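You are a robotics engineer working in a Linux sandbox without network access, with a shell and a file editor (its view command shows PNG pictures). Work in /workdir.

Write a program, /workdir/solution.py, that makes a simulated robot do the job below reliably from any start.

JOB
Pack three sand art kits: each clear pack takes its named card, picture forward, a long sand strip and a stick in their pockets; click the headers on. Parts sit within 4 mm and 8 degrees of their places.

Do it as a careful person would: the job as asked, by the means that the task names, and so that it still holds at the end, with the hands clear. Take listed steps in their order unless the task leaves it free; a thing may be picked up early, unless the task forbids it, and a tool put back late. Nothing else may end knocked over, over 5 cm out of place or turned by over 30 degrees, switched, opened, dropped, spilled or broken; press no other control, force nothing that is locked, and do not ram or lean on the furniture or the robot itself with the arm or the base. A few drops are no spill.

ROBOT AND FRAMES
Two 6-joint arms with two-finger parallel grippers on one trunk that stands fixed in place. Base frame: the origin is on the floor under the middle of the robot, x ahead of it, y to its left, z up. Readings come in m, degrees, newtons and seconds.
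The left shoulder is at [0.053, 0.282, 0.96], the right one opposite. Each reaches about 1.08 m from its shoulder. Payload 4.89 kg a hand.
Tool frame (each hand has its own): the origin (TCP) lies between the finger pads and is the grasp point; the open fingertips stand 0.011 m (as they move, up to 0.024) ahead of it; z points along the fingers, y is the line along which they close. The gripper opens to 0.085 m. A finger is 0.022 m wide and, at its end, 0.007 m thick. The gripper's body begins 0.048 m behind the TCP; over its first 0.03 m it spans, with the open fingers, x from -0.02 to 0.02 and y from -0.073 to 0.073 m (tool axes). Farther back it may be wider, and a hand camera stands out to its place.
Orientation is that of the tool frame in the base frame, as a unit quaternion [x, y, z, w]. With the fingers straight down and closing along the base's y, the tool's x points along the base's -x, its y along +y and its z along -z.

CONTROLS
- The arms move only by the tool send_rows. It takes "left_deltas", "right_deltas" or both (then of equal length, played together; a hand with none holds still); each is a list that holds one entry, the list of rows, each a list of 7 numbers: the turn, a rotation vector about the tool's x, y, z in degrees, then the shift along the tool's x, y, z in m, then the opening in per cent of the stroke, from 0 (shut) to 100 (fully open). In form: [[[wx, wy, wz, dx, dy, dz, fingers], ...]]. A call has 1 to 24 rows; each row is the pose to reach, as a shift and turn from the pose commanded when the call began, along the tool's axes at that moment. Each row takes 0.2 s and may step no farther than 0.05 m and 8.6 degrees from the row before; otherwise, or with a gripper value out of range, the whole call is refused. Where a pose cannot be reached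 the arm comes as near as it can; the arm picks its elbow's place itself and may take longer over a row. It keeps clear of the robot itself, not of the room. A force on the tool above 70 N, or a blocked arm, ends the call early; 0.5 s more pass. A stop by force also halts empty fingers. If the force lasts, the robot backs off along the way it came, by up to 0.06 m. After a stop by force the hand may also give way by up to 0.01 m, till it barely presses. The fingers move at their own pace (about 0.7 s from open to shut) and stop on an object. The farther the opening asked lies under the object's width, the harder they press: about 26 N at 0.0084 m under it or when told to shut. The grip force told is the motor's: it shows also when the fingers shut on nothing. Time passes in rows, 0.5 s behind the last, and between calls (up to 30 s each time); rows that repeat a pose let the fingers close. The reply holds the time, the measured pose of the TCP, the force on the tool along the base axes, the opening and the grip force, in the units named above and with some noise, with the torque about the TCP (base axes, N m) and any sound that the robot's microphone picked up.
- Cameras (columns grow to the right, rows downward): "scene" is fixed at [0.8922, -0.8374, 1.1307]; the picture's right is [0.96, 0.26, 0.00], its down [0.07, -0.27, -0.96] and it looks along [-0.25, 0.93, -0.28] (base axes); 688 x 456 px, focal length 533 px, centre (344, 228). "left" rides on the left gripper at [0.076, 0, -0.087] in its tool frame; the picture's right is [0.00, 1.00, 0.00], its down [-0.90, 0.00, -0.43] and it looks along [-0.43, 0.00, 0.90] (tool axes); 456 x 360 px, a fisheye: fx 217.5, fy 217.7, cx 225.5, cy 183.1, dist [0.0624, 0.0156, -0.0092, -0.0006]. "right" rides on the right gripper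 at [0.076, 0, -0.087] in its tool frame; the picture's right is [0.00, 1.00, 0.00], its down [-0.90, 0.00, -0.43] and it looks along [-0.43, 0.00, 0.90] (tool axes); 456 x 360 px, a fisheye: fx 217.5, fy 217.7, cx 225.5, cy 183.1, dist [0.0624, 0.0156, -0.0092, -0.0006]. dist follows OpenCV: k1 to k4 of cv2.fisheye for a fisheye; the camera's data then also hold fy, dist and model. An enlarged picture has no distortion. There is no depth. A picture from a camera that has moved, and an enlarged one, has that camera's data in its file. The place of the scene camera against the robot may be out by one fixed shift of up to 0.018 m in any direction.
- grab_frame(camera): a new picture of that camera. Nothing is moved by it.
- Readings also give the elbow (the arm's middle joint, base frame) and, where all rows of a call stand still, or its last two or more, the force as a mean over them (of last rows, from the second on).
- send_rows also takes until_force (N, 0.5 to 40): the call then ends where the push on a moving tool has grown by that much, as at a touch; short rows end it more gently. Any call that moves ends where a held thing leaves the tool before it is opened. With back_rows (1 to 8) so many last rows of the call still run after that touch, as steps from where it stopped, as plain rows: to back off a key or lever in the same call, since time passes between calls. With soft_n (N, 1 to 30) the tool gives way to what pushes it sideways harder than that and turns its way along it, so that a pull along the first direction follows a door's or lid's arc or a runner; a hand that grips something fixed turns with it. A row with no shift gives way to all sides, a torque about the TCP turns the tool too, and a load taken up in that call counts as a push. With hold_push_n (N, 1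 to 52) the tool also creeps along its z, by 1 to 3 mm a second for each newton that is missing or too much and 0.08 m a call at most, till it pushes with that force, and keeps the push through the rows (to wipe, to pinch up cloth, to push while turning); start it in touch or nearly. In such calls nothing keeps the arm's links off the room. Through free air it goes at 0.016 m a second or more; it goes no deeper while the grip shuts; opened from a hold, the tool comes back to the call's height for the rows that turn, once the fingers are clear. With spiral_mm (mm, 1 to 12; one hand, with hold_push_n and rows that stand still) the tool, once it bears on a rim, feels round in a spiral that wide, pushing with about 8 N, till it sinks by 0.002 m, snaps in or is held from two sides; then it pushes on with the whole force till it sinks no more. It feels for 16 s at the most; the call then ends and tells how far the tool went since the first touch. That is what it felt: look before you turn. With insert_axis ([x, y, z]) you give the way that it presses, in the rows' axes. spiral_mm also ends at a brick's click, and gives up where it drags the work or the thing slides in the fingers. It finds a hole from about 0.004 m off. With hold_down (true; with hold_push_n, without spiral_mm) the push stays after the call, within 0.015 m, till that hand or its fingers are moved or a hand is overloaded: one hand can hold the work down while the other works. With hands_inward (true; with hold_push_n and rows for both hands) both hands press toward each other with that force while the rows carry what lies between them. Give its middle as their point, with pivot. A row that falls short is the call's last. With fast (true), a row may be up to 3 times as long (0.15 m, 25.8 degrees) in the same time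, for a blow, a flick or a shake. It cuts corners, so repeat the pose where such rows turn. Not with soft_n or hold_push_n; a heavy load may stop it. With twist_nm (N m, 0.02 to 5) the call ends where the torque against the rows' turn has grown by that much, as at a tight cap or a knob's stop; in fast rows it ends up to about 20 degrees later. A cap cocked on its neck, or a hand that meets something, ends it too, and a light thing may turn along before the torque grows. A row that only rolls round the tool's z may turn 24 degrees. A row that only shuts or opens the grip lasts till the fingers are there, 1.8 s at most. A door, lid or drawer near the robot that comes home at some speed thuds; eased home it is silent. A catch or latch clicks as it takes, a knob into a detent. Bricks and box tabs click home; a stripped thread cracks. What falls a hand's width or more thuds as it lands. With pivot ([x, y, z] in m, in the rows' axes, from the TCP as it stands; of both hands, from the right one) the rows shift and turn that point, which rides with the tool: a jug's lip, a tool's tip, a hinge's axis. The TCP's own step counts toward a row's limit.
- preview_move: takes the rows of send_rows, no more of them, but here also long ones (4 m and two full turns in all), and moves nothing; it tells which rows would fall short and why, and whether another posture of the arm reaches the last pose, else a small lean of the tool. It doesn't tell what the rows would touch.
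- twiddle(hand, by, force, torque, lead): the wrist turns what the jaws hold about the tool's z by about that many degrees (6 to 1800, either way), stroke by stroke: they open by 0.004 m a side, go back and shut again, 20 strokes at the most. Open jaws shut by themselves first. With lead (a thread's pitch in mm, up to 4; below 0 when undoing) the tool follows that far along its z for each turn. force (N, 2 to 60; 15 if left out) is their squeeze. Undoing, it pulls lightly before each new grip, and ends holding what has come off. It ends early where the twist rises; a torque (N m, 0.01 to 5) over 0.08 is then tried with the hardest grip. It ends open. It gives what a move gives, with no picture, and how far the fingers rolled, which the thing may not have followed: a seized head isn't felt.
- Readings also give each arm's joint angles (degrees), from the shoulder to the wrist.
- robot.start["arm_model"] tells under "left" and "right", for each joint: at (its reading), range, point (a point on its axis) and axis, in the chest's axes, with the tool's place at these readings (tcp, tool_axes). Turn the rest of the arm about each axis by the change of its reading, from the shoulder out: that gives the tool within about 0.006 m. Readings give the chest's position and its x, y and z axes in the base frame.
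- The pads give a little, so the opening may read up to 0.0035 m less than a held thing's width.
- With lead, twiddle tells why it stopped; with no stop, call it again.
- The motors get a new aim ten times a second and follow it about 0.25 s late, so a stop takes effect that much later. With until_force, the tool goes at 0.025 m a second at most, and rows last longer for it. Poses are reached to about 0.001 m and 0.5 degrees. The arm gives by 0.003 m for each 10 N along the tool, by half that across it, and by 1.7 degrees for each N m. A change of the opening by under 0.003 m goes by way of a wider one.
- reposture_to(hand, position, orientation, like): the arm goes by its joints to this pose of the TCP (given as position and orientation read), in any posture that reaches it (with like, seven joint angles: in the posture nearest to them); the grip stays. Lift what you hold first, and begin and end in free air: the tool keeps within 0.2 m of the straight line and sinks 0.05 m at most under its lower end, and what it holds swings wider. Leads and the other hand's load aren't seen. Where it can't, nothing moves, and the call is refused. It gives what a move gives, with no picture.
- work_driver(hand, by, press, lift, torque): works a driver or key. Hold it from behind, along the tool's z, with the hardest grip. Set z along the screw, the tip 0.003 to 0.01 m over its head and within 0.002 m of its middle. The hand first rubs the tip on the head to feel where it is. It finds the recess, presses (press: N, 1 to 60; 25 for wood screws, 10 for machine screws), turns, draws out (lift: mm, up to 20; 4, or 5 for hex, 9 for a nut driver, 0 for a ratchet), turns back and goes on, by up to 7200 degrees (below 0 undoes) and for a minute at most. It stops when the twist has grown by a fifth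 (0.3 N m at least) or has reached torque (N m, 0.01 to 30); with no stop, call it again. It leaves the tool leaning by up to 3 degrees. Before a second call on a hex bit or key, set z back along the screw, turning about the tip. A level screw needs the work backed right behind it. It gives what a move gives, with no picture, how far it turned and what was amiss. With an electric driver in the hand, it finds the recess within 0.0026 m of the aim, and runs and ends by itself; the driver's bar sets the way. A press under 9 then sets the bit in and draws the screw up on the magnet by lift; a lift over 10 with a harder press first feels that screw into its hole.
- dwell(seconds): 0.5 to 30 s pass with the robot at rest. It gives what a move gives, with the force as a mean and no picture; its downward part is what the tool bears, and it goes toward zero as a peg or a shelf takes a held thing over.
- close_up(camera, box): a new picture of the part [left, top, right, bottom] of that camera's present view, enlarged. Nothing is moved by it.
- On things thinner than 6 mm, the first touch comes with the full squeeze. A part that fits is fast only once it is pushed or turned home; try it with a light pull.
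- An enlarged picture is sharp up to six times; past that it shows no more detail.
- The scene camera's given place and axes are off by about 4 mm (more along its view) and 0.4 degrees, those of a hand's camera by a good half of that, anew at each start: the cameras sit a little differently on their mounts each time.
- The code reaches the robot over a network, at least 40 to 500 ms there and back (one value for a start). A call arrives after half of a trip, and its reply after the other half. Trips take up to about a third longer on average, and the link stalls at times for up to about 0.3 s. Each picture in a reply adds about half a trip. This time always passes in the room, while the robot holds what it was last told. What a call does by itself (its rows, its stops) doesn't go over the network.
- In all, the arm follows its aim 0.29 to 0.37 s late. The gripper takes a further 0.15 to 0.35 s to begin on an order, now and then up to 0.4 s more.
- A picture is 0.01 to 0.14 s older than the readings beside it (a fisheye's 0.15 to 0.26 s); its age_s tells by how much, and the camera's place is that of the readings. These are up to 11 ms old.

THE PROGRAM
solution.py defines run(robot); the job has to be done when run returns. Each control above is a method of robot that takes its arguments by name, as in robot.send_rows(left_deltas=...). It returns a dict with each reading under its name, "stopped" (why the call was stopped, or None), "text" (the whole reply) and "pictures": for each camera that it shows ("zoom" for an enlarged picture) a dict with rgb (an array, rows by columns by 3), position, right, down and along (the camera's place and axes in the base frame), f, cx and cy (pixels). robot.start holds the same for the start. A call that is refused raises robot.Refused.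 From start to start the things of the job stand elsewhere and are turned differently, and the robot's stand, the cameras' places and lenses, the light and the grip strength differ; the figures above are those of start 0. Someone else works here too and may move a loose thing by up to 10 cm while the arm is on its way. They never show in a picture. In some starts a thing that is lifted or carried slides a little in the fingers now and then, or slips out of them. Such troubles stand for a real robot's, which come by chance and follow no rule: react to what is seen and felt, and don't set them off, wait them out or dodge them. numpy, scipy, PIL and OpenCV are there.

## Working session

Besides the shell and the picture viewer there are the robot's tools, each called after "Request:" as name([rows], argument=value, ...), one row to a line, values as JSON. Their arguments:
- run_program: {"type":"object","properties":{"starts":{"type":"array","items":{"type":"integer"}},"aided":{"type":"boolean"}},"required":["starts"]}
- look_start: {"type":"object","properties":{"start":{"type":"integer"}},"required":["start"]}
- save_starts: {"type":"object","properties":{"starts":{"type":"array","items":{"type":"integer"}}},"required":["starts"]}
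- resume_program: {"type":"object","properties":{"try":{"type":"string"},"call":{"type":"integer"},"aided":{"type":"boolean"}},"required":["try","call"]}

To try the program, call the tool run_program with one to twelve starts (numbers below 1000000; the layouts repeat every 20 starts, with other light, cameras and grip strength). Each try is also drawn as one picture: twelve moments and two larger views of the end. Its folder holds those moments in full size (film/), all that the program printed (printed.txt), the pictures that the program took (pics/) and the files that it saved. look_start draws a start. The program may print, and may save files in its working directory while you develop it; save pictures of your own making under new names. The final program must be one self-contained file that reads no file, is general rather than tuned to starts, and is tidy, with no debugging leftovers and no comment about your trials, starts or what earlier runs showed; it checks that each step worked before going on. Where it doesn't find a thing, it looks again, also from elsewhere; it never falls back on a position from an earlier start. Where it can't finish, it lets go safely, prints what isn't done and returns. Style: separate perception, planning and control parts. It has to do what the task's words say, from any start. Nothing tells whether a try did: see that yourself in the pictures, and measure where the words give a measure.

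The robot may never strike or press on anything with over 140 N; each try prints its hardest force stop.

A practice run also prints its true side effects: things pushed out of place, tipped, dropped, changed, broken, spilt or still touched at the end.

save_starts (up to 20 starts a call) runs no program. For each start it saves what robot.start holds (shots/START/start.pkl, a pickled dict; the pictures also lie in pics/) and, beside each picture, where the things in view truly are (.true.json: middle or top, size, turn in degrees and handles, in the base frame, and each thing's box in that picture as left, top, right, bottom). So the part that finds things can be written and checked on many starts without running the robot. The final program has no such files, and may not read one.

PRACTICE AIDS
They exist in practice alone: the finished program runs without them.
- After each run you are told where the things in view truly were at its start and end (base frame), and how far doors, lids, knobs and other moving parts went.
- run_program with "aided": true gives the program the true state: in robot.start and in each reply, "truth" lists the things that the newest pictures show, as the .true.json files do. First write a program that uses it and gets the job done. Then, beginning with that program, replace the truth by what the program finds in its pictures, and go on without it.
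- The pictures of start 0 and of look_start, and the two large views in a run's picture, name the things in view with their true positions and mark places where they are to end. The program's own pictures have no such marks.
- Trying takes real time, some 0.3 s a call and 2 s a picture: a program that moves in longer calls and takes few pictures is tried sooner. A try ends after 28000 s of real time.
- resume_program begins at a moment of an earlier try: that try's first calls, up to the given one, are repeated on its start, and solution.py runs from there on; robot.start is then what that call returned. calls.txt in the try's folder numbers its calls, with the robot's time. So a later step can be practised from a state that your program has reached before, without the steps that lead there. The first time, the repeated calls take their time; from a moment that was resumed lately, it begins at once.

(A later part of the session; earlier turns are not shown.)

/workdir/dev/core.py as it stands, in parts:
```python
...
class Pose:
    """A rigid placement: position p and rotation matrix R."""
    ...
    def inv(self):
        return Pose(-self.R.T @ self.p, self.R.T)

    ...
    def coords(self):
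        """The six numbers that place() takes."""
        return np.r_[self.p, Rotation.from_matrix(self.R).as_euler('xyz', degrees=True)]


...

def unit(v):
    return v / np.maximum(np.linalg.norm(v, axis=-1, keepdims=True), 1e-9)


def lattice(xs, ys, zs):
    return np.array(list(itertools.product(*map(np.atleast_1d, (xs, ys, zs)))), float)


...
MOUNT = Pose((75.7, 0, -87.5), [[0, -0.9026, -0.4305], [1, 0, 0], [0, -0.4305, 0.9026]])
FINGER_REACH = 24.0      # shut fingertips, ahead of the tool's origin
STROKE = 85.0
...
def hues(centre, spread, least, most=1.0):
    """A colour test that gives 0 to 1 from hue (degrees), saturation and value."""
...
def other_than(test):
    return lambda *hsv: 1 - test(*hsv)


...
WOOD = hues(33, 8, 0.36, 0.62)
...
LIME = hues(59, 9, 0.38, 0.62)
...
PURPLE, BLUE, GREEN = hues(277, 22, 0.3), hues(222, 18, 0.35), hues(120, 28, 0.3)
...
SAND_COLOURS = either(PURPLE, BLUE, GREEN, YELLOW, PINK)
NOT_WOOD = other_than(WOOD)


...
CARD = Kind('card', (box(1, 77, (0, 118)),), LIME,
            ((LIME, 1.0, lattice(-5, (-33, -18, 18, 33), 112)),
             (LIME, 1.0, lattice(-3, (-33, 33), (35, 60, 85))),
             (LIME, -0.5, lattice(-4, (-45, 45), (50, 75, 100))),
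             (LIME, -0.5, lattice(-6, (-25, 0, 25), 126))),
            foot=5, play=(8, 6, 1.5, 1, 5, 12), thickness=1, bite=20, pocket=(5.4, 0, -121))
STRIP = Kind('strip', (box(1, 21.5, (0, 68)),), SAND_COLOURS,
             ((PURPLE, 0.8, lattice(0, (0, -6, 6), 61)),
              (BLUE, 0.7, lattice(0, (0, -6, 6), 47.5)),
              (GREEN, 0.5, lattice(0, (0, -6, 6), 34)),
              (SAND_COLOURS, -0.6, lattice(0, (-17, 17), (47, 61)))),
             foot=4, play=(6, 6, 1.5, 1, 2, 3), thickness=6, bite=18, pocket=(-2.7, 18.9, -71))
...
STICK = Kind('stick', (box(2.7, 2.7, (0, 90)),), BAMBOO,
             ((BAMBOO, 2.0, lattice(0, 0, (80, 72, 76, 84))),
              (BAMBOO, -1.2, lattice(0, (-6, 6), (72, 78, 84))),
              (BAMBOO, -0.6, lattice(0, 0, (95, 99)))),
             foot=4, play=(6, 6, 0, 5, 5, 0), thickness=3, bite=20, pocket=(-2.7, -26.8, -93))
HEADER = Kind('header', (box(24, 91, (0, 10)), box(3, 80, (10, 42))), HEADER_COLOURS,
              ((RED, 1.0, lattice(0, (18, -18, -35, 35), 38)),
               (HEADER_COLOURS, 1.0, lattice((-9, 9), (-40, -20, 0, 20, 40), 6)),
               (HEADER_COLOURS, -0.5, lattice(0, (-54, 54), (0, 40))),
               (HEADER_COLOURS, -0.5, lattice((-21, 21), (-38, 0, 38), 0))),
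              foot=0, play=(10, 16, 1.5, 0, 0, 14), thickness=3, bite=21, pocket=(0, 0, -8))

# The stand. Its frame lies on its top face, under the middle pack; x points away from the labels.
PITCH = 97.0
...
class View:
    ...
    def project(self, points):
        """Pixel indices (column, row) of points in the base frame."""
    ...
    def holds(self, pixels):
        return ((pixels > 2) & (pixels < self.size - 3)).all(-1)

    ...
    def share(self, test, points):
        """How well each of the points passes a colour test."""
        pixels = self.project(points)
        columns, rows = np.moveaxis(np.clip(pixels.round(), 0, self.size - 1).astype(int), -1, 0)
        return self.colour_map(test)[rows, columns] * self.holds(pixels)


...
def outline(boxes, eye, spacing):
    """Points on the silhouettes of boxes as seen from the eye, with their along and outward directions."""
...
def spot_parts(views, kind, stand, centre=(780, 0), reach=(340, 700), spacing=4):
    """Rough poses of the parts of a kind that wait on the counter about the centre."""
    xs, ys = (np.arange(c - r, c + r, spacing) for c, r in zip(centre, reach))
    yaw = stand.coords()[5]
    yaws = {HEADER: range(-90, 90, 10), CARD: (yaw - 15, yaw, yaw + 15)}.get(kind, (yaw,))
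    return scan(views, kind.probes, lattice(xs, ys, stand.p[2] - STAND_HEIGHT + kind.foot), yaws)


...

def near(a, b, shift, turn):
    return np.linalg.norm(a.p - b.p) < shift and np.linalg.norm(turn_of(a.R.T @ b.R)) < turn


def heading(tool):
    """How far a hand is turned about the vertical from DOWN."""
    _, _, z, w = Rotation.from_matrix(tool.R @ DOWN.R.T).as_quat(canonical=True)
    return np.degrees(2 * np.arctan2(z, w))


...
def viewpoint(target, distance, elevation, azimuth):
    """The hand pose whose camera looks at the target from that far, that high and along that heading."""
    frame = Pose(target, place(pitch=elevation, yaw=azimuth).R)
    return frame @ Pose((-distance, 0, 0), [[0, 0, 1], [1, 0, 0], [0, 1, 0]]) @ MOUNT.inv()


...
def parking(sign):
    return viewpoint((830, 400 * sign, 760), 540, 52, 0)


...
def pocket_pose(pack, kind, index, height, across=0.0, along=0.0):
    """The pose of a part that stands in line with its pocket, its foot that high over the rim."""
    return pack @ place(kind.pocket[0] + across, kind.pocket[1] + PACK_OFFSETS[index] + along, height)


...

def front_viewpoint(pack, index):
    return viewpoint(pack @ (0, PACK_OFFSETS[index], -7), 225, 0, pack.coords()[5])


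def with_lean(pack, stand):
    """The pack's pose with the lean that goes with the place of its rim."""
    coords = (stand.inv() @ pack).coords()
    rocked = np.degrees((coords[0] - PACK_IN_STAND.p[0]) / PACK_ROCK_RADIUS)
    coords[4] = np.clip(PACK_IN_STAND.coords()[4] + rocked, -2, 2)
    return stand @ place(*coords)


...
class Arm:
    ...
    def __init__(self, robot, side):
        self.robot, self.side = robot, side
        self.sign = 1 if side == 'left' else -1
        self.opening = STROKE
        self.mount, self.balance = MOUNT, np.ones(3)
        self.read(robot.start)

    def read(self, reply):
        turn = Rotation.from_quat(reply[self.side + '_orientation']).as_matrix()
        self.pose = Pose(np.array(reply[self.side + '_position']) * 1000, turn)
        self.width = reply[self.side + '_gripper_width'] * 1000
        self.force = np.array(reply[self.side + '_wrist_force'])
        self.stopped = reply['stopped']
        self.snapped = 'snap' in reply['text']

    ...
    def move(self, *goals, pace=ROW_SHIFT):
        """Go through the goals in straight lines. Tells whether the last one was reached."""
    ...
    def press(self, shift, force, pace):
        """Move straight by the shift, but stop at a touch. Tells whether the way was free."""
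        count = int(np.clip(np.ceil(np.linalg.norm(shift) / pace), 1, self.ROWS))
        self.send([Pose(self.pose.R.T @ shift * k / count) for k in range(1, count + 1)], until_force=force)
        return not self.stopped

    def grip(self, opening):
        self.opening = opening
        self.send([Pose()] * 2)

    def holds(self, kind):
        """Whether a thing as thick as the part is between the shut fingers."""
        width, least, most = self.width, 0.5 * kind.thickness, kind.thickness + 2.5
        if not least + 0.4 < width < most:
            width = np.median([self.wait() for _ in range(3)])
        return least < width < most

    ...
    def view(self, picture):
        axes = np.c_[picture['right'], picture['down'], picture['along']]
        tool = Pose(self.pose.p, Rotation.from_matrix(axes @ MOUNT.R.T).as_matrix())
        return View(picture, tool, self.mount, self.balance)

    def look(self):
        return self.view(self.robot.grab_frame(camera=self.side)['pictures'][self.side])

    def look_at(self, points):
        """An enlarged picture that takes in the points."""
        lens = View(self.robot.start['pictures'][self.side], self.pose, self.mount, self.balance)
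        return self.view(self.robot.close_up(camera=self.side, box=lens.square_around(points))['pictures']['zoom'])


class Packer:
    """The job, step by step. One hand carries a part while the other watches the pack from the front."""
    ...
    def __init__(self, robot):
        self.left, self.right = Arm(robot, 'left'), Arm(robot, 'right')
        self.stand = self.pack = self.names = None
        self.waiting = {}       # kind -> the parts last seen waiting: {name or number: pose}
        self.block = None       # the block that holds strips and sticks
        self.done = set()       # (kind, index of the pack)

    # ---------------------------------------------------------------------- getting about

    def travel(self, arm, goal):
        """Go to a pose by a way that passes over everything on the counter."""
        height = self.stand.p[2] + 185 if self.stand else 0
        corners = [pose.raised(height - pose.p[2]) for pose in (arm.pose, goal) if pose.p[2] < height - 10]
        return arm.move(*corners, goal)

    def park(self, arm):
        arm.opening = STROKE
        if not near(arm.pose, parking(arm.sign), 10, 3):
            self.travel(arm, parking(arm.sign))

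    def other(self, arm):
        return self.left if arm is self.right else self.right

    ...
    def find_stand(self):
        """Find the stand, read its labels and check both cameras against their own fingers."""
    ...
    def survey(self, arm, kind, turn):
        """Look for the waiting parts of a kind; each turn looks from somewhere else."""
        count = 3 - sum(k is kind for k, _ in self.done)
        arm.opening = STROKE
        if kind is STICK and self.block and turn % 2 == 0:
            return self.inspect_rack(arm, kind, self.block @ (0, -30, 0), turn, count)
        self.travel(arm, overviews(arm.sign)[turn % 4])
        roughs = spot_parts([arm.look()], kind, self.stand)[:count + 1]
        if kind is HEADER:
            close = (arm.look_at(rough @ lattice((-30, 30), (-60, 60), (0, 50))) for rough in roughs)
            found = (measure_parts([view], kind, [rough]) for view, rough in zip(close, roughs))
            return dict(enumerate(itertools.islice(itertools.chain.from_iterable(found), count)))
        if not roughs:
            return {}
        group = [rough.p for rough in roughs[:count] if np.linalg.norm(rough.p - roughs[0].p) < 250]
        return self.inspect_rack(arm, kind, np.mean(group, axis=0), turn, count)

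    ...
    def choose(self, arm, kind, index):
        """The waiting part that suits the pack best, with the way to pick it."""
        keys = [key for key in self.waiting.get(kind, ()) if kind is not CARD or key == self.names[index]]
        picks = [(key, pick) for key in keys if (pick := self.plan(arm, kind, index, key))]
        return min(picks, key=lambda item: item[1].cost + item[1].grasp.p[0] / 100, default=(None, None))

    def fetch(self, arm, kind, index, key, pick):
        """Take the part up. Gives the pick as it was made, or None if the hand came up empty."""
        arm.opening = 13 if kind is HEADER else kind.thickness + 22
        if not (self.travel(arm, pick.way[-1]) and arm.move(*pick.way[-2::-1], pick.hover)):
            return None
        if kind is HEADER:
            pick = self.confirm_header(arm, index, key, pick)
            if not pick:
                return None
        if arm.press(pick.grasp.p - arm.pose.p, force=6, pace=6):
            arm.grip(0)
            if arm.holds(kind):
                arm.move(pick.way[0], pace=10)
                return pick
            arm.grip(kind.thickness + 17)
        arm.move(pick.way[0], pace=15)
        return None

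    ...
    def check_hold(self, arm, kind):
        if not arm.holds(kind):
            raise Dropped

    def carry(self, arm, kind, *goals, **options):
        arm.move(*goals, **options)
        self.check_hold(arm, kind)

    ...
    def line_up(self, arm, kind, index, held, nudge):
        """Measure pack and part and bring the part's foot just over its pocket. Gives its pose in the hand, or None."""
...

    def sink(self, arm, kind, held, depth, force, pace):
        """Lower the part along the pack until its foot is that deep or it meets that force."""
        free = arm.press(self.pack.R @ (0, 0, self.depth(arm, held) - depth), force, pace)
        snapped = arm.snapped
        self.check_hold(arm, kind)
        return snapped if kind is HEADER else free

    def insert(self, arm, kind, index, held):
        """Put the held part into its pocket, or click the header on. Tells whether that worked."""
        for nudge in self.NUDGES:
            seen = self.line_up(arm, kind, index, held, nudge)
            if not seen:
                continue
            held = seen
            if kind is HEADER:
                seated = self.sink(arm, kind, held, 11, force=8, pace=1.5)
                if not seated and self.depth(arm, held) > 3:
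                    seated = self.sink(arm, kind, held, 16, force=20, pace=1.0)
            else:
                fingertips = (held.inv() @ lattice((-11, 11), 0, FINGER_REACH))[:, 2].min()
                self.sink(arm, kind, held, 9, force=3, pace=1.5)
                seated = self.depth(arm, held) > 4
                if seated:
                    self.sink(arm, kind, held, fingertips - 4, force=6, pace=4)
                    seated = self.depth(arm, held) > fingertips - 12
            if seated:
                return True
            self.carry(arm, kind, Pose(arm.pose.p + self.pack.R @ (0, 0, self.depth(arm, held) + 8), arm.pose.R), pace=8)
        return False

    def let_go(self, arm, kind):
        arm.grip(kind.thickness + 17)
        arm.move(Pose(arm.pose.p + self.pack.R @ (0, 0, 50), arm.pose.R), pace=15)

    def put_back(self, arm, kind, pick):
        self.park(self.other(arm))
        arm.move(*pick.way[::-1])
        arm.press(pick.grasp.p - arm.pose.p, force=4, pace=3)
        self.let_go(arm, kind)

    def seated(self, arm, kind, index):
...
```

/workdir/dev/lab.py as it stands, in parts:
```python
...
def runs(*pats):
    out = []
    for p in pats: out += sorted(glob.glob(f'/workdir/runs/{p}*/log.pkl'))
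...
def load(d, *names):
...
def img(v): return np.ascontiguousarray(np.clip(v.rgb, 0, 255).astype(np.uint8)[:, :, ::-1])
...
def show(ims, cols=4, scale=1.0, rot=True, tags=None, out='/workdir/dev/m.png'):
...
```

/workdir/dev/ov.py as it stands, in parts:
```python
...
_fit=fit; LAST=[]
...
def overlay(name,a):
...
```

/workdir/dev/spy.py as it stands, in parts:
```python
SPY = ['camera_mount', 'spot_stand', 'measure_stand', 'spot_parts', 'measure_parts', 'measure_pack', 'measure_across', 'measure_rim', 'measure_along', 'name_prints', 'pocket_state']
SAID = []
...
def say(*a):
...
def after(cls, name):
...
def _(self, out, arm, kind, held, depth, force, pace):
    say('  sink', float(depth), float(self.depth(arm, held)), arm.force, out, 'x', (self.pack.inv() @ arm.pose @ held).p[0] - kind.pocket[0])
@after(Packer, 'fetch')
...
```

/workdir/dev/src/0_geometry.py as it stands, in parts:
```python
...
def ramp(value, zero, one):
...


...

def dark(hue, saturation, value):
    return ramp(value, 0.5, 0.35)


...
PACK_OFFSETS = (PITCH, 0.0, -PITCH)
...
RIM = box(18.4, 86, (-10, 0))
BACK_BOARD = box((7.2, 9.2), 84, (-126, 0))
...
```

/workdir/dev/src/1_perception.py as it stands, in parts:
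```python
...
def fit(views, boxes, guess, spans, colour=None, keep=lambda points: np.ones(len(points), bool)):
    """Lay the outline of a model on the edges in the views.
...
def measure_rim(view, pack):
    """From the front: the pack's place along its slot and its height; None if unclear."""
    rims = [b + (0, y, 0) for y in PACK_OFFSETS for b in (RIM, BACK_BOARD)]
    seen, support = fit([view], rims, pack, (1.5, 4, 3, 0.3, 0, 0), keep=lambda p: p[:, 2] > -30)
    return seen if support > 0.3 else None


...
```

View /workdir/dev/m.png

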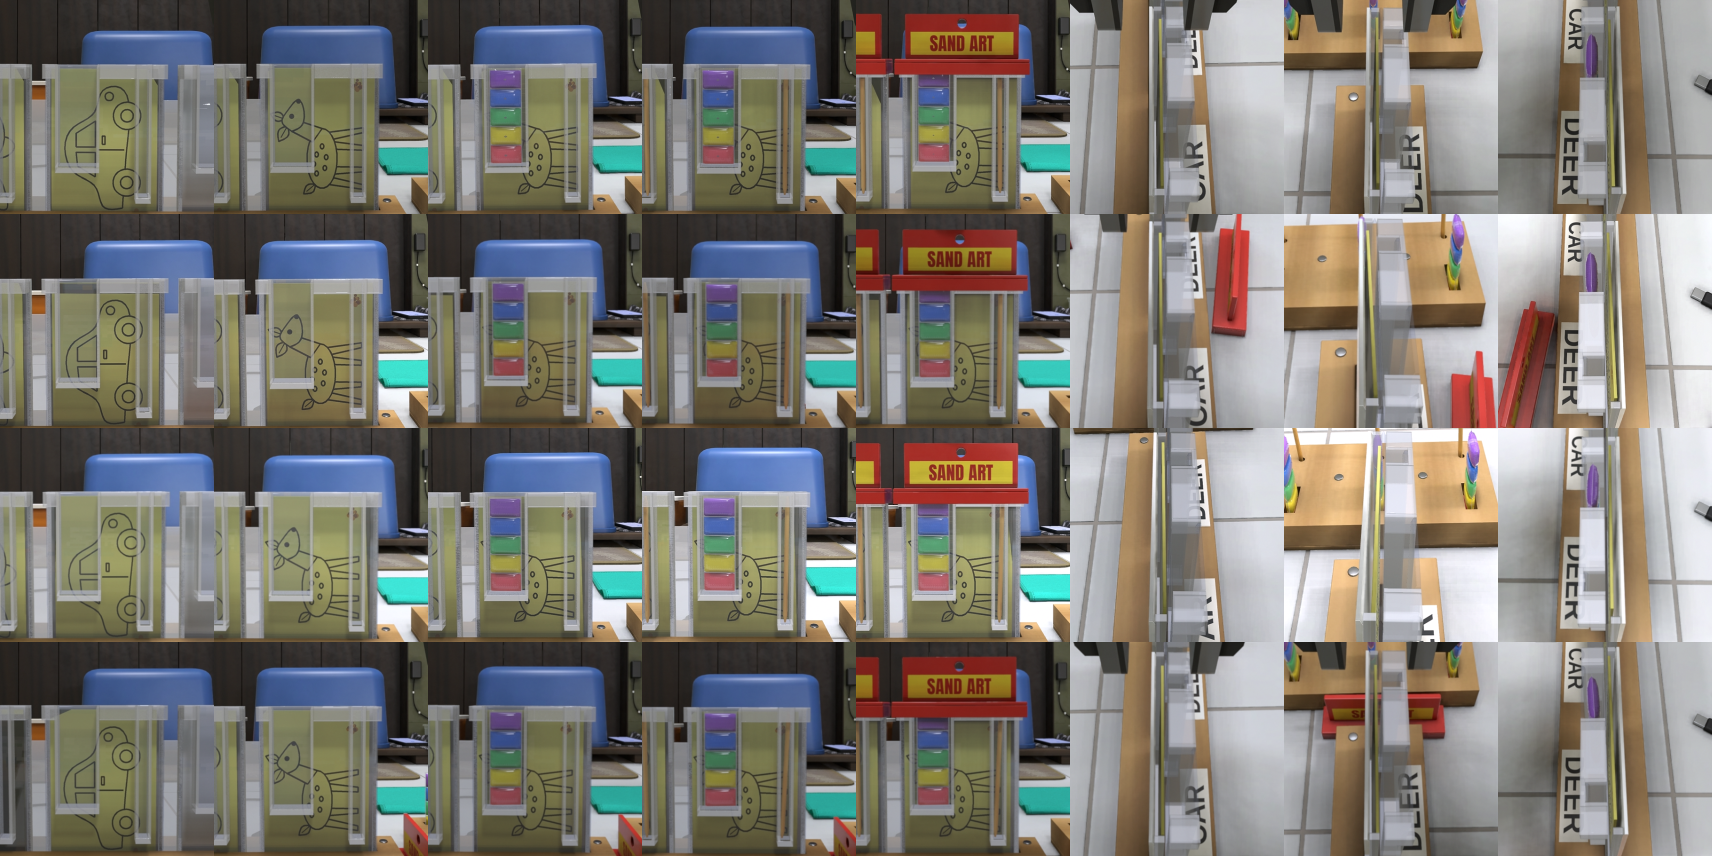

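```bash
cd /workdir/runs; sed -n '/^6[6-9]/p;/^7[0-9][0-9]/p' 014_start18/said.txt | cut -c1-170 | grep -E "^[0-9]{3}"; for d in 014*; do grep -E "sink 9" $d/said.txt | awk '{printf "%s ", $NF}'; echo; done
cd /workdir/dev; python3 ov.py 014_start18 measure_along 4 0.9 -5 -4 -3 -2 | tail -6;  python3 - <<'E'
exec(open('/workdir/dev/lab.py').read())
for d in runs('014'):
    print(d[-7:], ' '.join(f"{(a[1].inv()@o).coords()[1]:.1f}" if o else 'None' for n,a,o in load(d,'measure_rim')))
E
```

```text
661 survey header 0 {}
661 choose header 2 None None
666 survey header 1 {0: [806.0, -107.0, -90.0]}
666 choose header 2 65 [ 806.1 -107.   759.4    0.     0.   -90.5]
680   grip 3.8 [-0.1  0.2 -0.6]
709   lined (0, 0) [ 0.3  3.6  0.3 -0.1 -0.1 -0.2] slid [ 0.4 -0.9 -2.1 -0.4 -0.   0.1] pack [-2.  0.]
713   sink 11.0 9.5 [-1.4 -0.6  2.7] False x 1.2
715     ! right [804.1 -62.1 935.7] 3.8 heard: snap
715   sink 16.0 10.1 [-1.2 -1.6 12.9] True x 1.7
720     short right [ 803.1  -62.9  977.1 -178.4   15.1  -89.9] [ 802.9  -62.1  985.8 -178.4   15.1  -89.9]
1.0 0.7 -0.7 -0.3 0.8 1.0 -0.5 0.6 -1.5 0.1 -0.4 -0.7 
0.4 0.4 -0.1 -0.5 -1.4 -0.3 -0.6 -1.1 0.2 -0.1 -0.5 
-1.1 -1.1 1.0 -0.1 0.9 -0.3 0.9 0.4 0.2 0.3 
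-0.7 -1.3 0.7 0.3 -0.8 0.5 -1.2 0.1 0.1 -0.4 -0.3 -0.7 
29 measure_along [-0.   -1.47  1.14  0.01  0.    0.  ] 0.93
30 measure_along [ 0.    0.04  0.17 -0.28  0.    0.  ] 0.57
31 measure_along [ 0.   -4.3   0.44  0.26  0.    0.  ] 0.77
32 measure_along [ 0.    3.41 -2.34 -0.08  0.    0.  ] 0.82
33 measure_along [ 0.   -3.65  2.11 -0.32  0.    0.  ] 0.69
34 measure_along [ 0.    3.64 -2.34 -0.25  0.    0.  ] 0.65
_start0 0.9 0.9 0.4 0.3 0.3 -1.1 -1.1 -1.0 0.3 -0.0 0.1 0.8 0.2 0.2 1.1 1.1 0.4 0.7 -1.0 -1.0 -1.7 0.3 -1.7 0.3 -1.2 0.5 0.4 -1.2 -1.6 -1.5
start15 1.6 -1.1 0.4 0.4 0.6 -0.0 0.0 -1.3 1.3 0.8 0.1 1.4 0.7 0.4 -1.2 -1.1 1.6 0.3 0.5 1.2 -1.6 -1.6 1.2 1.2 -0.5 2.6 2.1 3.7 2.5 3.8 3.8
start16 1.0 0.1 1.0 -0.4 -1.2 -1.4 -1.5 -1.6 1.6 1.7 -0.3 0.1 -1.0 -1.0 1.6 0.8 0.4 0.2 -1.0 -1.0 0.6 0.3 0.4 2.1 0.7 0.2 1.7 1.7
start18 1.8 -0.9 1.6 1.6 0.5 1.2 0.4 -0.5 -0.6 1.4 1.5 0.2 0.6 -1.4 -1.4 0.1 0.0 0.0 -1.5 0.4 -1.5 -1.4 -1.4 -1.3 -0.1 -1.6 -1.8 1.3 1.3 1.1 1.1 2.4 -0.9 2.6 -0.9
```

View /workdir/dev/m.png

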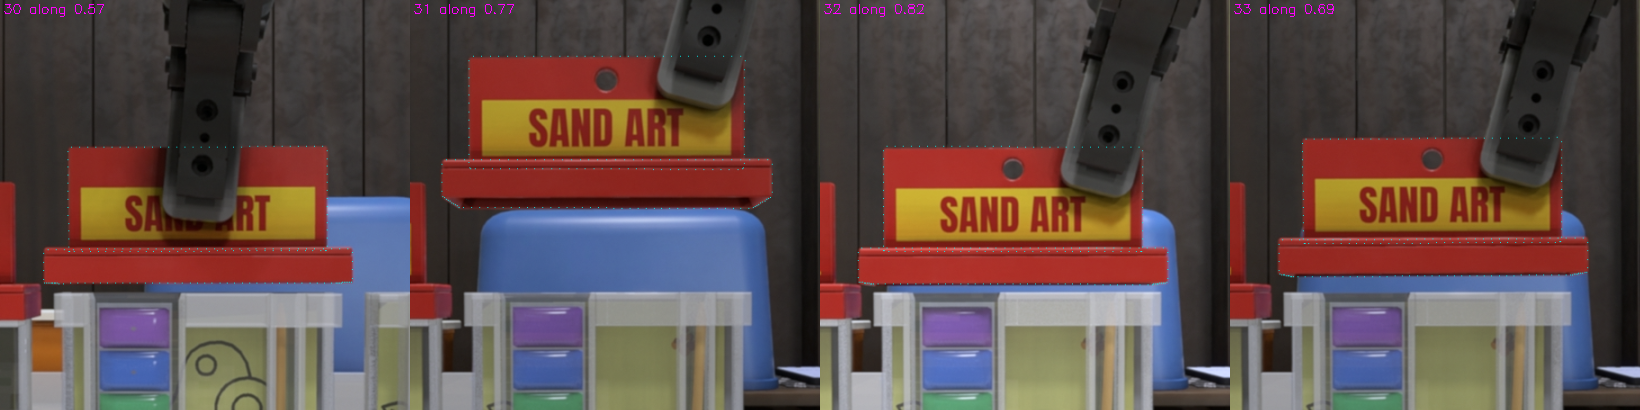

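```bash
cd /workdir/dev; cat > t1.py <<'E'
exec(open('/workdir/dev/ov.py').read().split("if __name__")[0])
ims=[];tags=[]
for d,ks in (('014_start18',(-2,-1)),('014_start15',(-1,)),('014_start0',(-10,-9,0))):
    L=load(runs(d)[0],'measure_rim')
    for k in ks:
        n,a,o=L[k]; v=a[0]; _,c,q=overlay(n,a); boxes,p,q=LAST; print(c,q)
        im=cv2.resize(img(v),None,fx=2,fy=2,interpolation=cv2.INTER_CUBIC)
        for x in v.project(p@outline(boxes,p.inv()@v.camera.p,1.5)[0]): cv2.circle(im,(int(2*x[0]+1),int(2*x[1]+1)),1,(0,0,255),-1)
        ims.append(im[:330]); tags.append(f'{d} {k} {c[1]:.1f}')
show(ims,2,0.9,tags=tags)
E
python3 t1.py
```

```text
[-0.1   2.56 -0.12 -0.01  0.    0.  ] 0.8191489361702128
[-1.24 -0.94  2.62  0.23  0.    0.  ] 0.636986301369863
[-1.74  3.8   0.33  0.02  0.    0.  ] 0.784452296819788
[-0.36 -1.69  0.45 -0.04  0.    0.  ] 0.889273356401384
[-0.91  0.26  0.44 -0.12  0.    0.  ] 0.847972972972973
[-1.33  0.92  0.3  -0.05  0.    0.  ] 0.8862876254180602
```

View /workdir/dev/m.png

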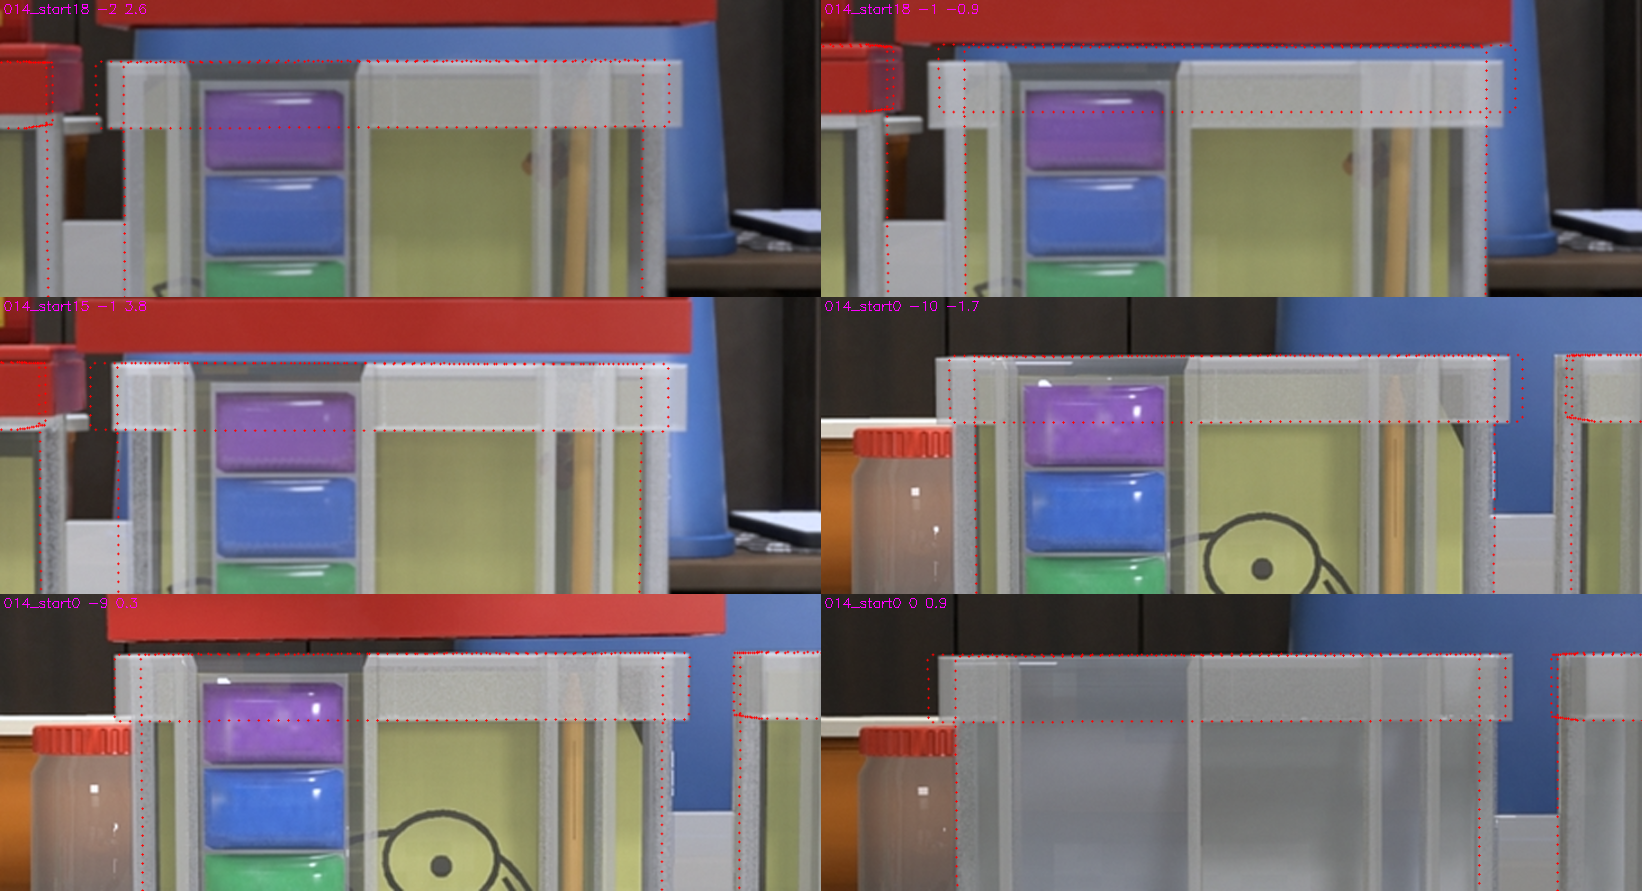

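```bash
cd /workdir/dev; python3 - <<'E'
def sub(f, a, b):
    s=open(f).read(); assert s.count(a)>=1, (f,a); s=s.replace(a,b,1); open(f,'w').write(s)
G,P,L,C=['src/'+x for x in ('0_geometry.py','1_perception.py','2_planning.py','3_control.py')]
sub(G,"""def dark(hue, saturation, value):
    return ramp(value, 0.5, 0.35)""","""def pale(hue, saturation, value):
    return ramp(saturation, 0.36, 0.22) * ramp(value, 0.22, 0.36)""")
sub(P,"""    rims = [b + (0, y, 0) for y in PACK_OFFSETS for b in (RIM, BACK_BOARD)]
    seen, support = fit([view], rims, pack, (1.5, 4, 3, 0.3, 0, 0), keep=lambda p: p[:, 2] > -30)""","""    seen, support = fit([view], [RIM + (0, y, 0) for y in PACK_OFFSETS], pack, (1.5, 4, 3, 0.3, 0, 0), pale)""")
E
cat > t1.py <<'E'
exec(open('/workdir/dev/ov.py').read().split("if __name__")[0])
for d in runs('013','014'):
    R=[]
    for n,a,o in load(d,'measure_rim'):
        _,c,q=overlay(n,a); i=np.argmin([abs((a[1].inv()@a[0].camera.p)[1]-y) for y in PACK_OFFSETS])
        e=a[1].inv()@(LAST[1]@(0,PACK_OFFSETS[i],0))-(0,PACK_OFFSETS[i],0); R.append((*e,c[3],q))
    R=np.array(R); print(d[-7:]); 
    for k in (1,2): print('  ',' '.join(f'{x:.1f}' for x in R[:,k]))
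    print('   x',R[:,0].mean().round(2),R[:,0].std().round(2),'roll',R[:,3].mean().round(2),R[:,3].std().round(2),'q',R[:,4].min().round(2),R[:,4].mean().round(2))
E
python3 t1.py
```

```text
_start1
   0.5 0.4 0.4 0.5 0.3 0.3 0.5 0.5 0.5 0.5 0.5 0.4 0.6 0.5
   0.1 0.2 0.1 0.3 0.3 0.3 0.3 0.3 0.3 0.3 0.3 0.3 0.0 -0.0
   x -0.2 0.41 roll -0.15 0.02 q 0.66 0.78
_start0
   -0.4 -0.4 -0.1 -0.1 -0.1 0.1 0.0 0.1 0.1 -0.0 0.1 0.3 0.0 0.2 -0.2 -0.3 0.5 0.6 0.4 0.4 0.3 0.3 0.3 0.3 -0.6 -0.5 -0.5 0.3 0.4 0.4
   0.1 0.1 -0.0 -0.2 -0.2 0.1 0.0 0.0 0.3 0.3 0.5 0.5 0.4 0.4 0.3 0.3 0.3 0.3 0.4 0.4 0.3 0.2 0.3 0.3 0.3 0.2 0.2 0.5 0.3 0.3
   x -0.53 0.21 roll -0.05 0.03 q 0.67 0.77
start15
   0.2 0.2 0.2 0.2 0.1 0.2 0.1 0.1 0.1 0.1 0.3 0.3 0.3 0.3 0.2 0.3 0.4 0.4 0.0 0.1 0.2 0.2 0.1 0.0 0.7 0.7 0.7 0.6 0.7 0.8 0.7
   0.1 0.1 0.1 0.1 0.0 0.0 -0.1 -0.1 0.5 0.5 0.8 0.8 0.8 0.8 0.4 0.4 0.6 0.6 0.6 0.6 0.6 0.6 0.7 0.6 0.6 0.5 0.5 0.4 0.3 0.3 0.3
   x -0.28 0.21 roll -0.0 0.08 q 0.68 0.78
start16
   -0.2 -0.3 -0.3 -0.3 -0.4 -0.6 0.0 -0.2 0.3 0.2 0.4 0.3 0.3 0.4 0.2 0.2 0.4 0.5 0.3 0.3 0.3 0.3 0.6 0.5 0.6 0.6 -0.2 -0.2
   -0.1 -0.2 -0.2 -0.2 0.0 0.0 0.1 0.1 0.5 0.4 0.7 0.6 0.3 0.2 0.5 0.4 0.5 0.5 0.3 0.3 0.3 0.2 0.6 0.4 0.4 0.4 0.5 0.3
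   x -0.28 0.18 roll -0.14 0.04 q 0.65 0.79
start18
   0.4 0.3 0.2 0.3 1.1 1.0 1.1 0.9 0.8 0.1 0.1 0.2 0.4 0.1 0.1 0.0 -0.0 -0.0 0.1 0.0 0.0 0.0 0.1 0.1 -0.0 0.1 0.1 -0.0 -0.1 0.4 0.5 0.6 0.8 0.8 0.8
   0.4 0.4 0.4 0.4 0.6 0.6 0.6 0.5 0.4 -0.3 -0.2 -0.1 -0.1 -0.2 -0.2 -0.0 -0.0 -0.0 0.1 0.1 0.1 0.1 -0.1 -0.1 -0.1 -0.1 -0.1 -0.3 -0.3 0.1 -0.0 -0.1 -0.1 -0.1 -0.1
   x -0.52 0.28 roll -0.01 0.12 q 0.59 0.74
```

```bash
cd /workdir/dev; cat > t1.py <<'E'
exec(open('/workdir/dev/lab.py').read())
def streak(view,test,seat,xs,ys,zs):
    return max(view.share(test,seat@lattice(*p)).mean() for p in itertools.product(xs,ys,[zs]))
VEILED=hues(35,9,0.25,0.75); VL=hues(59,11,0.22,0.7)
F={}
for d in runs('014'):
    for n,a,o in load(d,'seated','measure_pack'):
        if n=='measure_pack':
            v,pack=a[0],o
            if len([1 for k in F.get((d,'n'),[])])<3:
                i=len(F.setdefault((d,'n'),[])); F[(d,'n')].append(1)
                seat=pocket_pose(pack,CARD,i,CARD.pocket[2])
                F.setdefault('card top neg',[]).append(streak(v,VL,seat,np.arange(-2.5,2.6,.25),[np.arange(-30,31,3)],118))
            continue
        f,ab,kind,pack,i=a
        seat=lambda k: pocket_pose(pack,k,i,k.pocket[2])
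        if kind is CARD:
            F.setdefault('card top pos',[]).append(streak(ab,VL,seat(CARD),np.arange(-2.5,2.6,.25),[np.arange(-30,31,3)],118))
            F.setdefault('card front pos',[]).append(f.share(VL,seat(CARD)@lattice(0,np.arange(-30,31,5),np.arange(20,100,5))).mean())
            F.setdefault('card proud',[]).append(f.share(LIME,seat(CARD)@lattice(0,np.arange(-30,31,5),(124,127))).mean())
        if kind is not HEADER:
            F.setdefault('strip '+('neg' if kind is CARD else 'pos'),[]).append(np.mean([f.share(t,seat(STRIP)@p).mean() for t,w,p in STRIP.probes if w>0]))
            F.setdefault('stick '+('pos' if kind is STICK else 'neg'),[]).append(streak(f,VEILED,seat(STICK),[0],np.arange(-3.5,3.6,.5),np.arange(45,80,3)))
        else:
            p,q=fit([f],HEADER.boxes,seat(HEADER),(0,4,6,6,0,0),HEADER.colour)
            F.setdefault('hz',[]).append((seat(HEADER).inv()@p).coords()[2]);F.setdefault('hroll',[]).append((seat(HEADER).inv()@p).coords()[3]);F.setdefault('hq',[]).append(q)
for k,v in F.items():
    if isinstance(k,str): print(k,' '.join(f'{x:.2f}' for x in v))
E
python3 t1.py
```

```text
card top neg 0.00 0.00 0.00 0.00 0.00 0.00 0.00 0.00 0.00 0.00 0.00 0.00
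card top pos 1.00 1.00 1.00 1.00 1.00 1.00 1.00 1.00 1.00 1.00 1.00 1.00
card front pos 0.85 0.83 0.83 0.84 0.84 0.60 0.72 0.82 0.81 0.04 0.86 0.80
card proud 0.00 0.00 0.00 0.00 0.00 0.00 0.00 0.00 0.00 0.00 0.00 0.00
strip neg 0.00 0.00 0.00 0.00 0.00 0.00 0.00 0.00 0.00 0.00 0.00 0.00
stick neg 0.00 0.00 0.17 0.00 0.00 0.17 0.00 0.00 0.22 0.00 0.01 0.24 0.00 0.00 0.17 0.00 0.00 0.17 0.00 0.00 0.18 0.00 0.00 0.18
strip pos 1.00 1.00 1.00 1.00 1.00 1.00 1.00 1.00 1.00 1.00 1.00 1.00 1.00 1.00 1.00 1.00 1.00 1.00 1.00 1.00 1.00 1.00 1.00 1.00
stick pos 1.00 1.00 1.00 1.00 1.00 1.00 1.00 1.00 1.00 1.00 1.00 1.00
hz 0.55 0.41 0.59 0.71 0.58 0.56 0.22 0.62 0.53 -0.09 0.42 0.15
hroll -0.01 0.02 -0.04 0.06 0.18 -0.07 -0.18 0.13 -0.13 0.09 0.07 -0.02
hq 0.86 0.98 0.97 0.78 0.86 0.82 0.90 0.89 0.95 0.83 0.99 0.88
```

```bash
cd /workdir/dev; python3 - <<'E'
def sub(f, a, b):
    s=open(f).read(); assert s.count(a)>=1, (f,a); s=s.replace(a,b,1); open(f,'w').write(s)
G,P,L,C=['src/'+x for x in ('0_geometry.py','1_perception.py','2_planning.py','3_control.py')]
sub(G,"NOT_WOOD = other_than(WOOD)","NOT_WOOD = other_than(WOOD)\nPACKED_LIME, PACKED_BAMBOO = hues(59, 11, 0.22, 0.7), hues(35, 9, 0.25, 0.75)      # paler inside a pack")
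open(P,'a').write('''

def best_line(view, test, pose, line, direction):
    """The greatest share of a colour along a line of points that may be a little off in one direction."""
    shifts = np.arange(-3.5, 3.6, 0.25)[:, None, None] * direction
    return view.share(test, pose @ (line + shifts)).mean(1).max()


def is_in_place(front, above, kind, seat):
    """Whether a part shows at its place in a pack."""
    if kind is CARD:
        return best_line(above, PACKED_LIME, seat, lattice(0, range(-30, 31, 3), kind.height), (1, 0, 0)) > 0.6
    if kind is STRIP:
        return np.mean([front.share(test, seat @ points).mean() for test, weight, points in kind.probes if weight > 0]) > 0.5
    if kind is STICK:
        return best_line(front, PACKED_BAMBOO, seat, lattice(0, 0, range(45, 80, 3)), (0, 1, 0)) > 0.6
    seen, support = fit([front], kind.boxes, seat, (0, 4, 6, 6, 0, 0), kind.colour)
    return support > 0.4 and near(seen, seat, 2.5, 1.5)


def sticks_out(front, kind, seat):
    """Whether the top of a card, strip or stick shows over the rim."""
    over_rim = lattice(0, 0, np.arange(1.5, 4, 0.5) - kind.pocket[2])
    return best_line(front, PURPLE if kind is STRIP else kind.colour, seat, over_rim, (0, 1, 0)) > 0.5
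''')
s=open(L).read(); i=s.index('def near('); j=s.index('def heading'); nr=s[i:j]; open(L,'w').write(s[:i]+s[j:])
sub(G,'def unit(v):',nr+'def unit(v):')
sub(L,'''def front_viewpoint(pack, index):
    return viewpoint(pack @ (0, PACK_OFFSETS[index], -7), 225, 0, pack.coords()[5])''','''def front_viewpoint(pack, index, distance=225, elevation=0):
    return viewpoint(pack @ (0, PACK_OFFSETS[index], -7), distance, elevation, pack.coords()[5])''')
sub(L,'''def with_lean(''','''def pushing_pose(pack, kind, index, tool):
    """Where a shut hand, turned as it is, has its lower fingertip corner on the top of a part that is home."""
    top = pocket_pose(pack, kind, index, max(kind.pocket[2] + kind.height, 0)).p
    corners = lattice((-11, 11), 0, FINGER_REACH) @ tool.R.T
    return Pose(top - corners[np.argmin(corners[:, 2])], tool.R)


def with_lean(''')

s=open(C).read()
s=s.replace("""        self.mount, self.balance = MOUNT, np.ones(3)
""","""        self.mount, self.balance = MOUNT, np.ones(3)
        self.snapped = False
""").replace("self.snapped = 'snap' in reply['text']","self.snapped |= 'snap' in reply['text']")
s=s.replace("""        self.done = set()       # (kind, index of the pack)
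""","""        self.done = set()       # (kind, index of the pack)
        self.load = None        # arm, kind and pick of the part in hand
""")
s=s.replace("roughs = spot_parts([arm.look()], kind, self.stand)[:count + 1]","roughs = spot_parts([arm.look()], kind, self.stand)[:count + 3]")
s=s.replace("""            if arm.holds(kind):
                arm.move(pick.way[0], pace=10)
                return pick
            arm.grip(kind.thickness + 17)
        arm.move(pick.way[0], pace=15)""","""            if arm.holds(kind):
                return pick
            arm.grip(opening)
        arm.move(pick.way[0], pace=15)""")
s=s.replace("""        arm.opening = 13 if kind is HEADER else kind.thickness + 22
""","""        arm.opening = opening = 13 if kind is HEADER else kind.thickness + 22
""")
s=s.replace('''"""Take the part up. Gives the pick as it was made, or None if the hand came up empty."""''','''"""Grasp the part. Gives the pick as it was made, or None if the hand stayed empty."""''')
i=s.index('    def sink(')
s=s[:i]+'''    def sink(self, arm, kind, held, depth, force, pace):
        """Lower the part along the pack until its foot is that deep or it meets that force. Gives the depth."""
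        arm.press(self.pack.R @ (0, 0, self.depth(arm, held) - depth), force, pace)
        self.check_hold(arm, kind)
        return self.depth(arm, held)

    def enter(self, arm, kind, held):
        """Lower a lined-up part as far as the fingers can take it. Tells whether it went in."""
        if kind is HEADER:
            depth = self.sink(arm, kind, held, 11, force=8, pace=1.5)
            if depth > 3 and not arm.snapped:
                depth = self.sink(arm, kind, held, 16, force=18, pace=1.0)
            return arm.snapped or depth > 8
        fingertips = (held.inv() @ lattice((-11, 11), 0, FINGER_REACH))[:, 2].min()
        return (self.sink(arm, kind, held, 9, force=3, pace=1.5) > 4
                and self.sink(arm, kind, held, fingertips - 4, force=6, pace=4) > fingertips - 12)

    def insert(self, arm, kind, index, held):
        """Put the held part into its pocket, or click the header on. Tells whether that worked."""
        for nudge in self.NUDGES:
            seen = self.line_up(arm, kind, index, held, nudge)
            if seen:
                held = seen
                if self.enter(arm, kind, held):
                    return True
                self.carry(arm, kind, self.risen(arm, self.depth(arm, held) + 10), pace=8)
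        return False

    def risen(self, arm, height):
        return Pose(arm.pose.p + self.pack.R @ (0, 0, height), arm.pose.R)

    def let_go(self, arm, kind):
        arm.grip(kind.thickness + 12)
        self.load = None
        arm.move(self.risen(arm, 50), pace=15)

    def put_back(self, arm, kind, pick):
        """Set the held part down where it came from."""
        self.park(self.other(arm))
        if arm.pose.p[2] > pick.way[0].p[2] + 10:
            self.travel(arm, pick.way[-1])
        for nudge in self.NUDGES:
            arm.move(Pose(pick.way[0].p + (*nudge, 0), pick.grasp.R), pace=15)
            arm.press(pick.grasp.p - pick.way[0].p, force=4, pace=3)
            if arm.pose.p[2] < pick.grasp.p[2] + 12:
                break
        self.let_go(arm, kind)

    def push_home(self, arm, kind, index):
        """Press a part that stands proud down with the shut fingertips."""
        arm.grip(0)
        above = arm.pose
        home = pushing_pose(self.pack, kind, index, above)
        arm.move(Pose((*home.p[:2], above.p[2]), above.R))
        arm.press(home.p - arm.pose.p - (0, 0, 7 if kind is HEADER else 0), force=20 if kind is HEADER else 4, pace=2.5)
        arm.move(above, pace=15)

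    def make_sure(self, arm, kind, index):
        """See that the part which was let go sits right; if not, push it home and look from elsewhere."""
        seat, watcher = pocket_pose(self.pack, kind, index, kind.pocket[2]), self.other(arm)
        middle = (0, PACK_OFFSETS[index], 0)
        for elevation in (0, 12):
            self.travel(watcher, front_viewpoint(self.pack, index, elevation=elevation))
            front = watcher.look_at(self.pack @ (lattice(0, (-62, 62), (-105, 45)) + middle))
            above = arm.look_at(self.pack @ (lattice((-15, 15), (-48, 48), 0) + middle)) if kind is CARD else None
            home = elevation > 0 or (arm.snapped if kind is HEADER else not sticks_out(front, kind, seat))
            if home and is_in_place(front, above, kind, seat):
                return True
            if elevation == 0:
                self.push_home(arm, kind, index)
        return False

    def deliver(self, arm, kind, index, pick):
        """Take the grasped part to its pack and leave it there. Tells whether it sits right."""
        self.load, arm.snapped = (arm, kind, pick), False
        try:
            self.carry(arm, kind, pick.way[0], pace=10)
            self.carry(arm, kind, *pick.way[1:])
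            if not self.insert(arm, kind, index, pick.hold.inv()):
                self.put_back(arm, kind, pick)
                return False
        except Dropped:
            self.load = None
            if np.linalg.norm((self.pack.inv() @ arm.pose @ pick.hold.inv()).p[:2] - (0, PACK_OFFSETS[index])) > 45:
                return False
        self.let_go(arm, kind)
        return self.make_sure(arm, kind, index)

    # ---------------------------------------------------------------------- the job

    def pack_part(self, kind, index):
        """Bring one part into one pack; where it is missed or lost, look for it again. Tells whether that worked."""
        arm = self.left if kind is CARD else self.right
        looks = failures = 0
        while looks < 5 and failures < 6:
            self.park(self.other(arm))
            key, pick = self.choose(arm, kind, index)
            if not pick:
                self.waiting[kind] = self.survey(arm, kind, looks)
                looks += 1
                continue
            pick = self.fetch(arm, kind, index, key, pick)
            if pick and self.deliver(arm, kind, index, pick):
                del self.waiting[kind][key]
                return True
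            self.waiting[kind], looks, failures = {}, 0, failures + 1
        return False

    def work(self):
        """Cards first, then strips and sticks; a header goes only on a pack that is full."""
        self.find_stand()
        for kind, index in itertools.product(KINDS, range(3)):
            ready = kind is not HEADER or all((other, index) in self.done for other in KINDS[:-1])
            if ready and self.pack_part(kind, index):
                self.done.add((kind, index))

    def finish(self):
        """Put down what is still held, draw the hands back and tell what is not done."""
        for kind, index in itertools.product(KINDS, range(3)):
            if (kind, index) not in self.done:
                print(f'Not done: the {kind.name} of pack {index + 1} from the left.')
        if self.load:
            self.put_back(*self.load)
        self.park(self.right)
        if self.pack:
            self.travel(self.left, front_viewpoint(self.pack, 1, distance=340, elevation=15))


def run(robot):
    packer = Packer(robot)
    try:
        packer.work()
    except (Stuck, robot.Refused) as trouble:
        print(f'Stopped: {trouble}')
    packer.finish()
'''
s=s.replace('''        height = self.stand.p[2] + 185 if self.stand else 0
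''','''        if near(arm.pose, goal, 4, 1):
            return True
        height = self.stand.p[2] + 185 if self.stand else 0
''').replace('''        arm.opening = STROKE
        if not near(arm.pose, parking(arm.sign), 10, 3):
            self.travel(arm, parking(arm.sign))''','''        arm.opening = STROKE
        self.travel(arm, parking(arm.sign))''')
open(C,'w').write(s)
sub(G,"# The stand. Its frame","KINDS = (CARD, STRIP, STICK, HEADER)\n\n# The stand. Its frame")
s=open('spy.py').read()
s=s.replace("'pocket_state'","'is_in_place'")
s+='''@after(Packer, 'make_sure')
def _(self, out, arm, kind, index):
    say('  sure' if out else '  NOT SURE', kind.name, index)
@after(Packer, 'push_home')
def _(self, out, *a):
    say('  PUSHED HOME')
'''
s=s.replace("arm.force, out, 'x'","arm.force, 'x'")
open('spy.py','w').write(s)
E
cat > rep.sh <<'E'
#!/bin/bash
cd /workdir/runs
for d in $1*; do echo "== $d lined $(grep -c lined $d/said.txt) sure $(grep -c ' sure' $d/said.txt) snaps $(grep -c 'heard: snap' $d/said.txt) surveys $(grep -c survey $d/said.txt) $(cat $d/printed.txt)"
grep -E "NOT |FAILED|PUT BACK|PUSHED|short|!|lined.*None" $d/said.txt | grep -v "heard: snap" | sed -E 's/ +/ /g; s/; the commanded.*//; s/the force on the tool changed by as much as was asked/touch/' | cut -c1-150
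grep lined $d/said.txt | python3 -c "
import sys,re
for l in sys.stdin:
    m=re.findall(r'\[([^\]]*)\]',l)
    if len(m)==3:
        a,b=[[float(x) for x in t.split()] for t in m[:2]]
        if abs(a[0])>1.2 or abs(a[1])>1 or abs(a[2]-3)>2 or max(map(abs,b[:3]))>4.5 or max(map(abs,b[3:]))>2: print(' '.join(l.split())[:130])"
done
E
chmod +x rep.sh; ./build.sh spy.py; python3 -m pyflakes core.py 2>&1 | head; sed -n '/def fetch/,/def confirm/p' src/3_control.py
```

```text
1177 ../solution.py
python3.13: No module named pyflakes
    def fetch(self, arm, kind, index, key, pick):
        """Grasp the part. Gives the pick as it was made, or None if the hand stayed empty."""
        arm.opening = opening = 13 if kind is HEADER else kind.thickness + 22
        if not (self.travel(arm, pick.way[-1]) and arm.move(*pick.way[-2::-1], pick.hover)):
            return None
        if kind is HEADER:
            pick = self.confirm_header(arm, index, key, pick)
            if not pick:
                return None
        if arm.press(pick.grasp.p - arm.pose.p, force=6, pace=6):
            arm.grip(0)
            if arm.holds(kind):
                return pick
            arm.grip(opening)
        arm.move(pick.way[0], pace=15)
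        return None

    def confirm_header(self, arm, index, key, pick):
```

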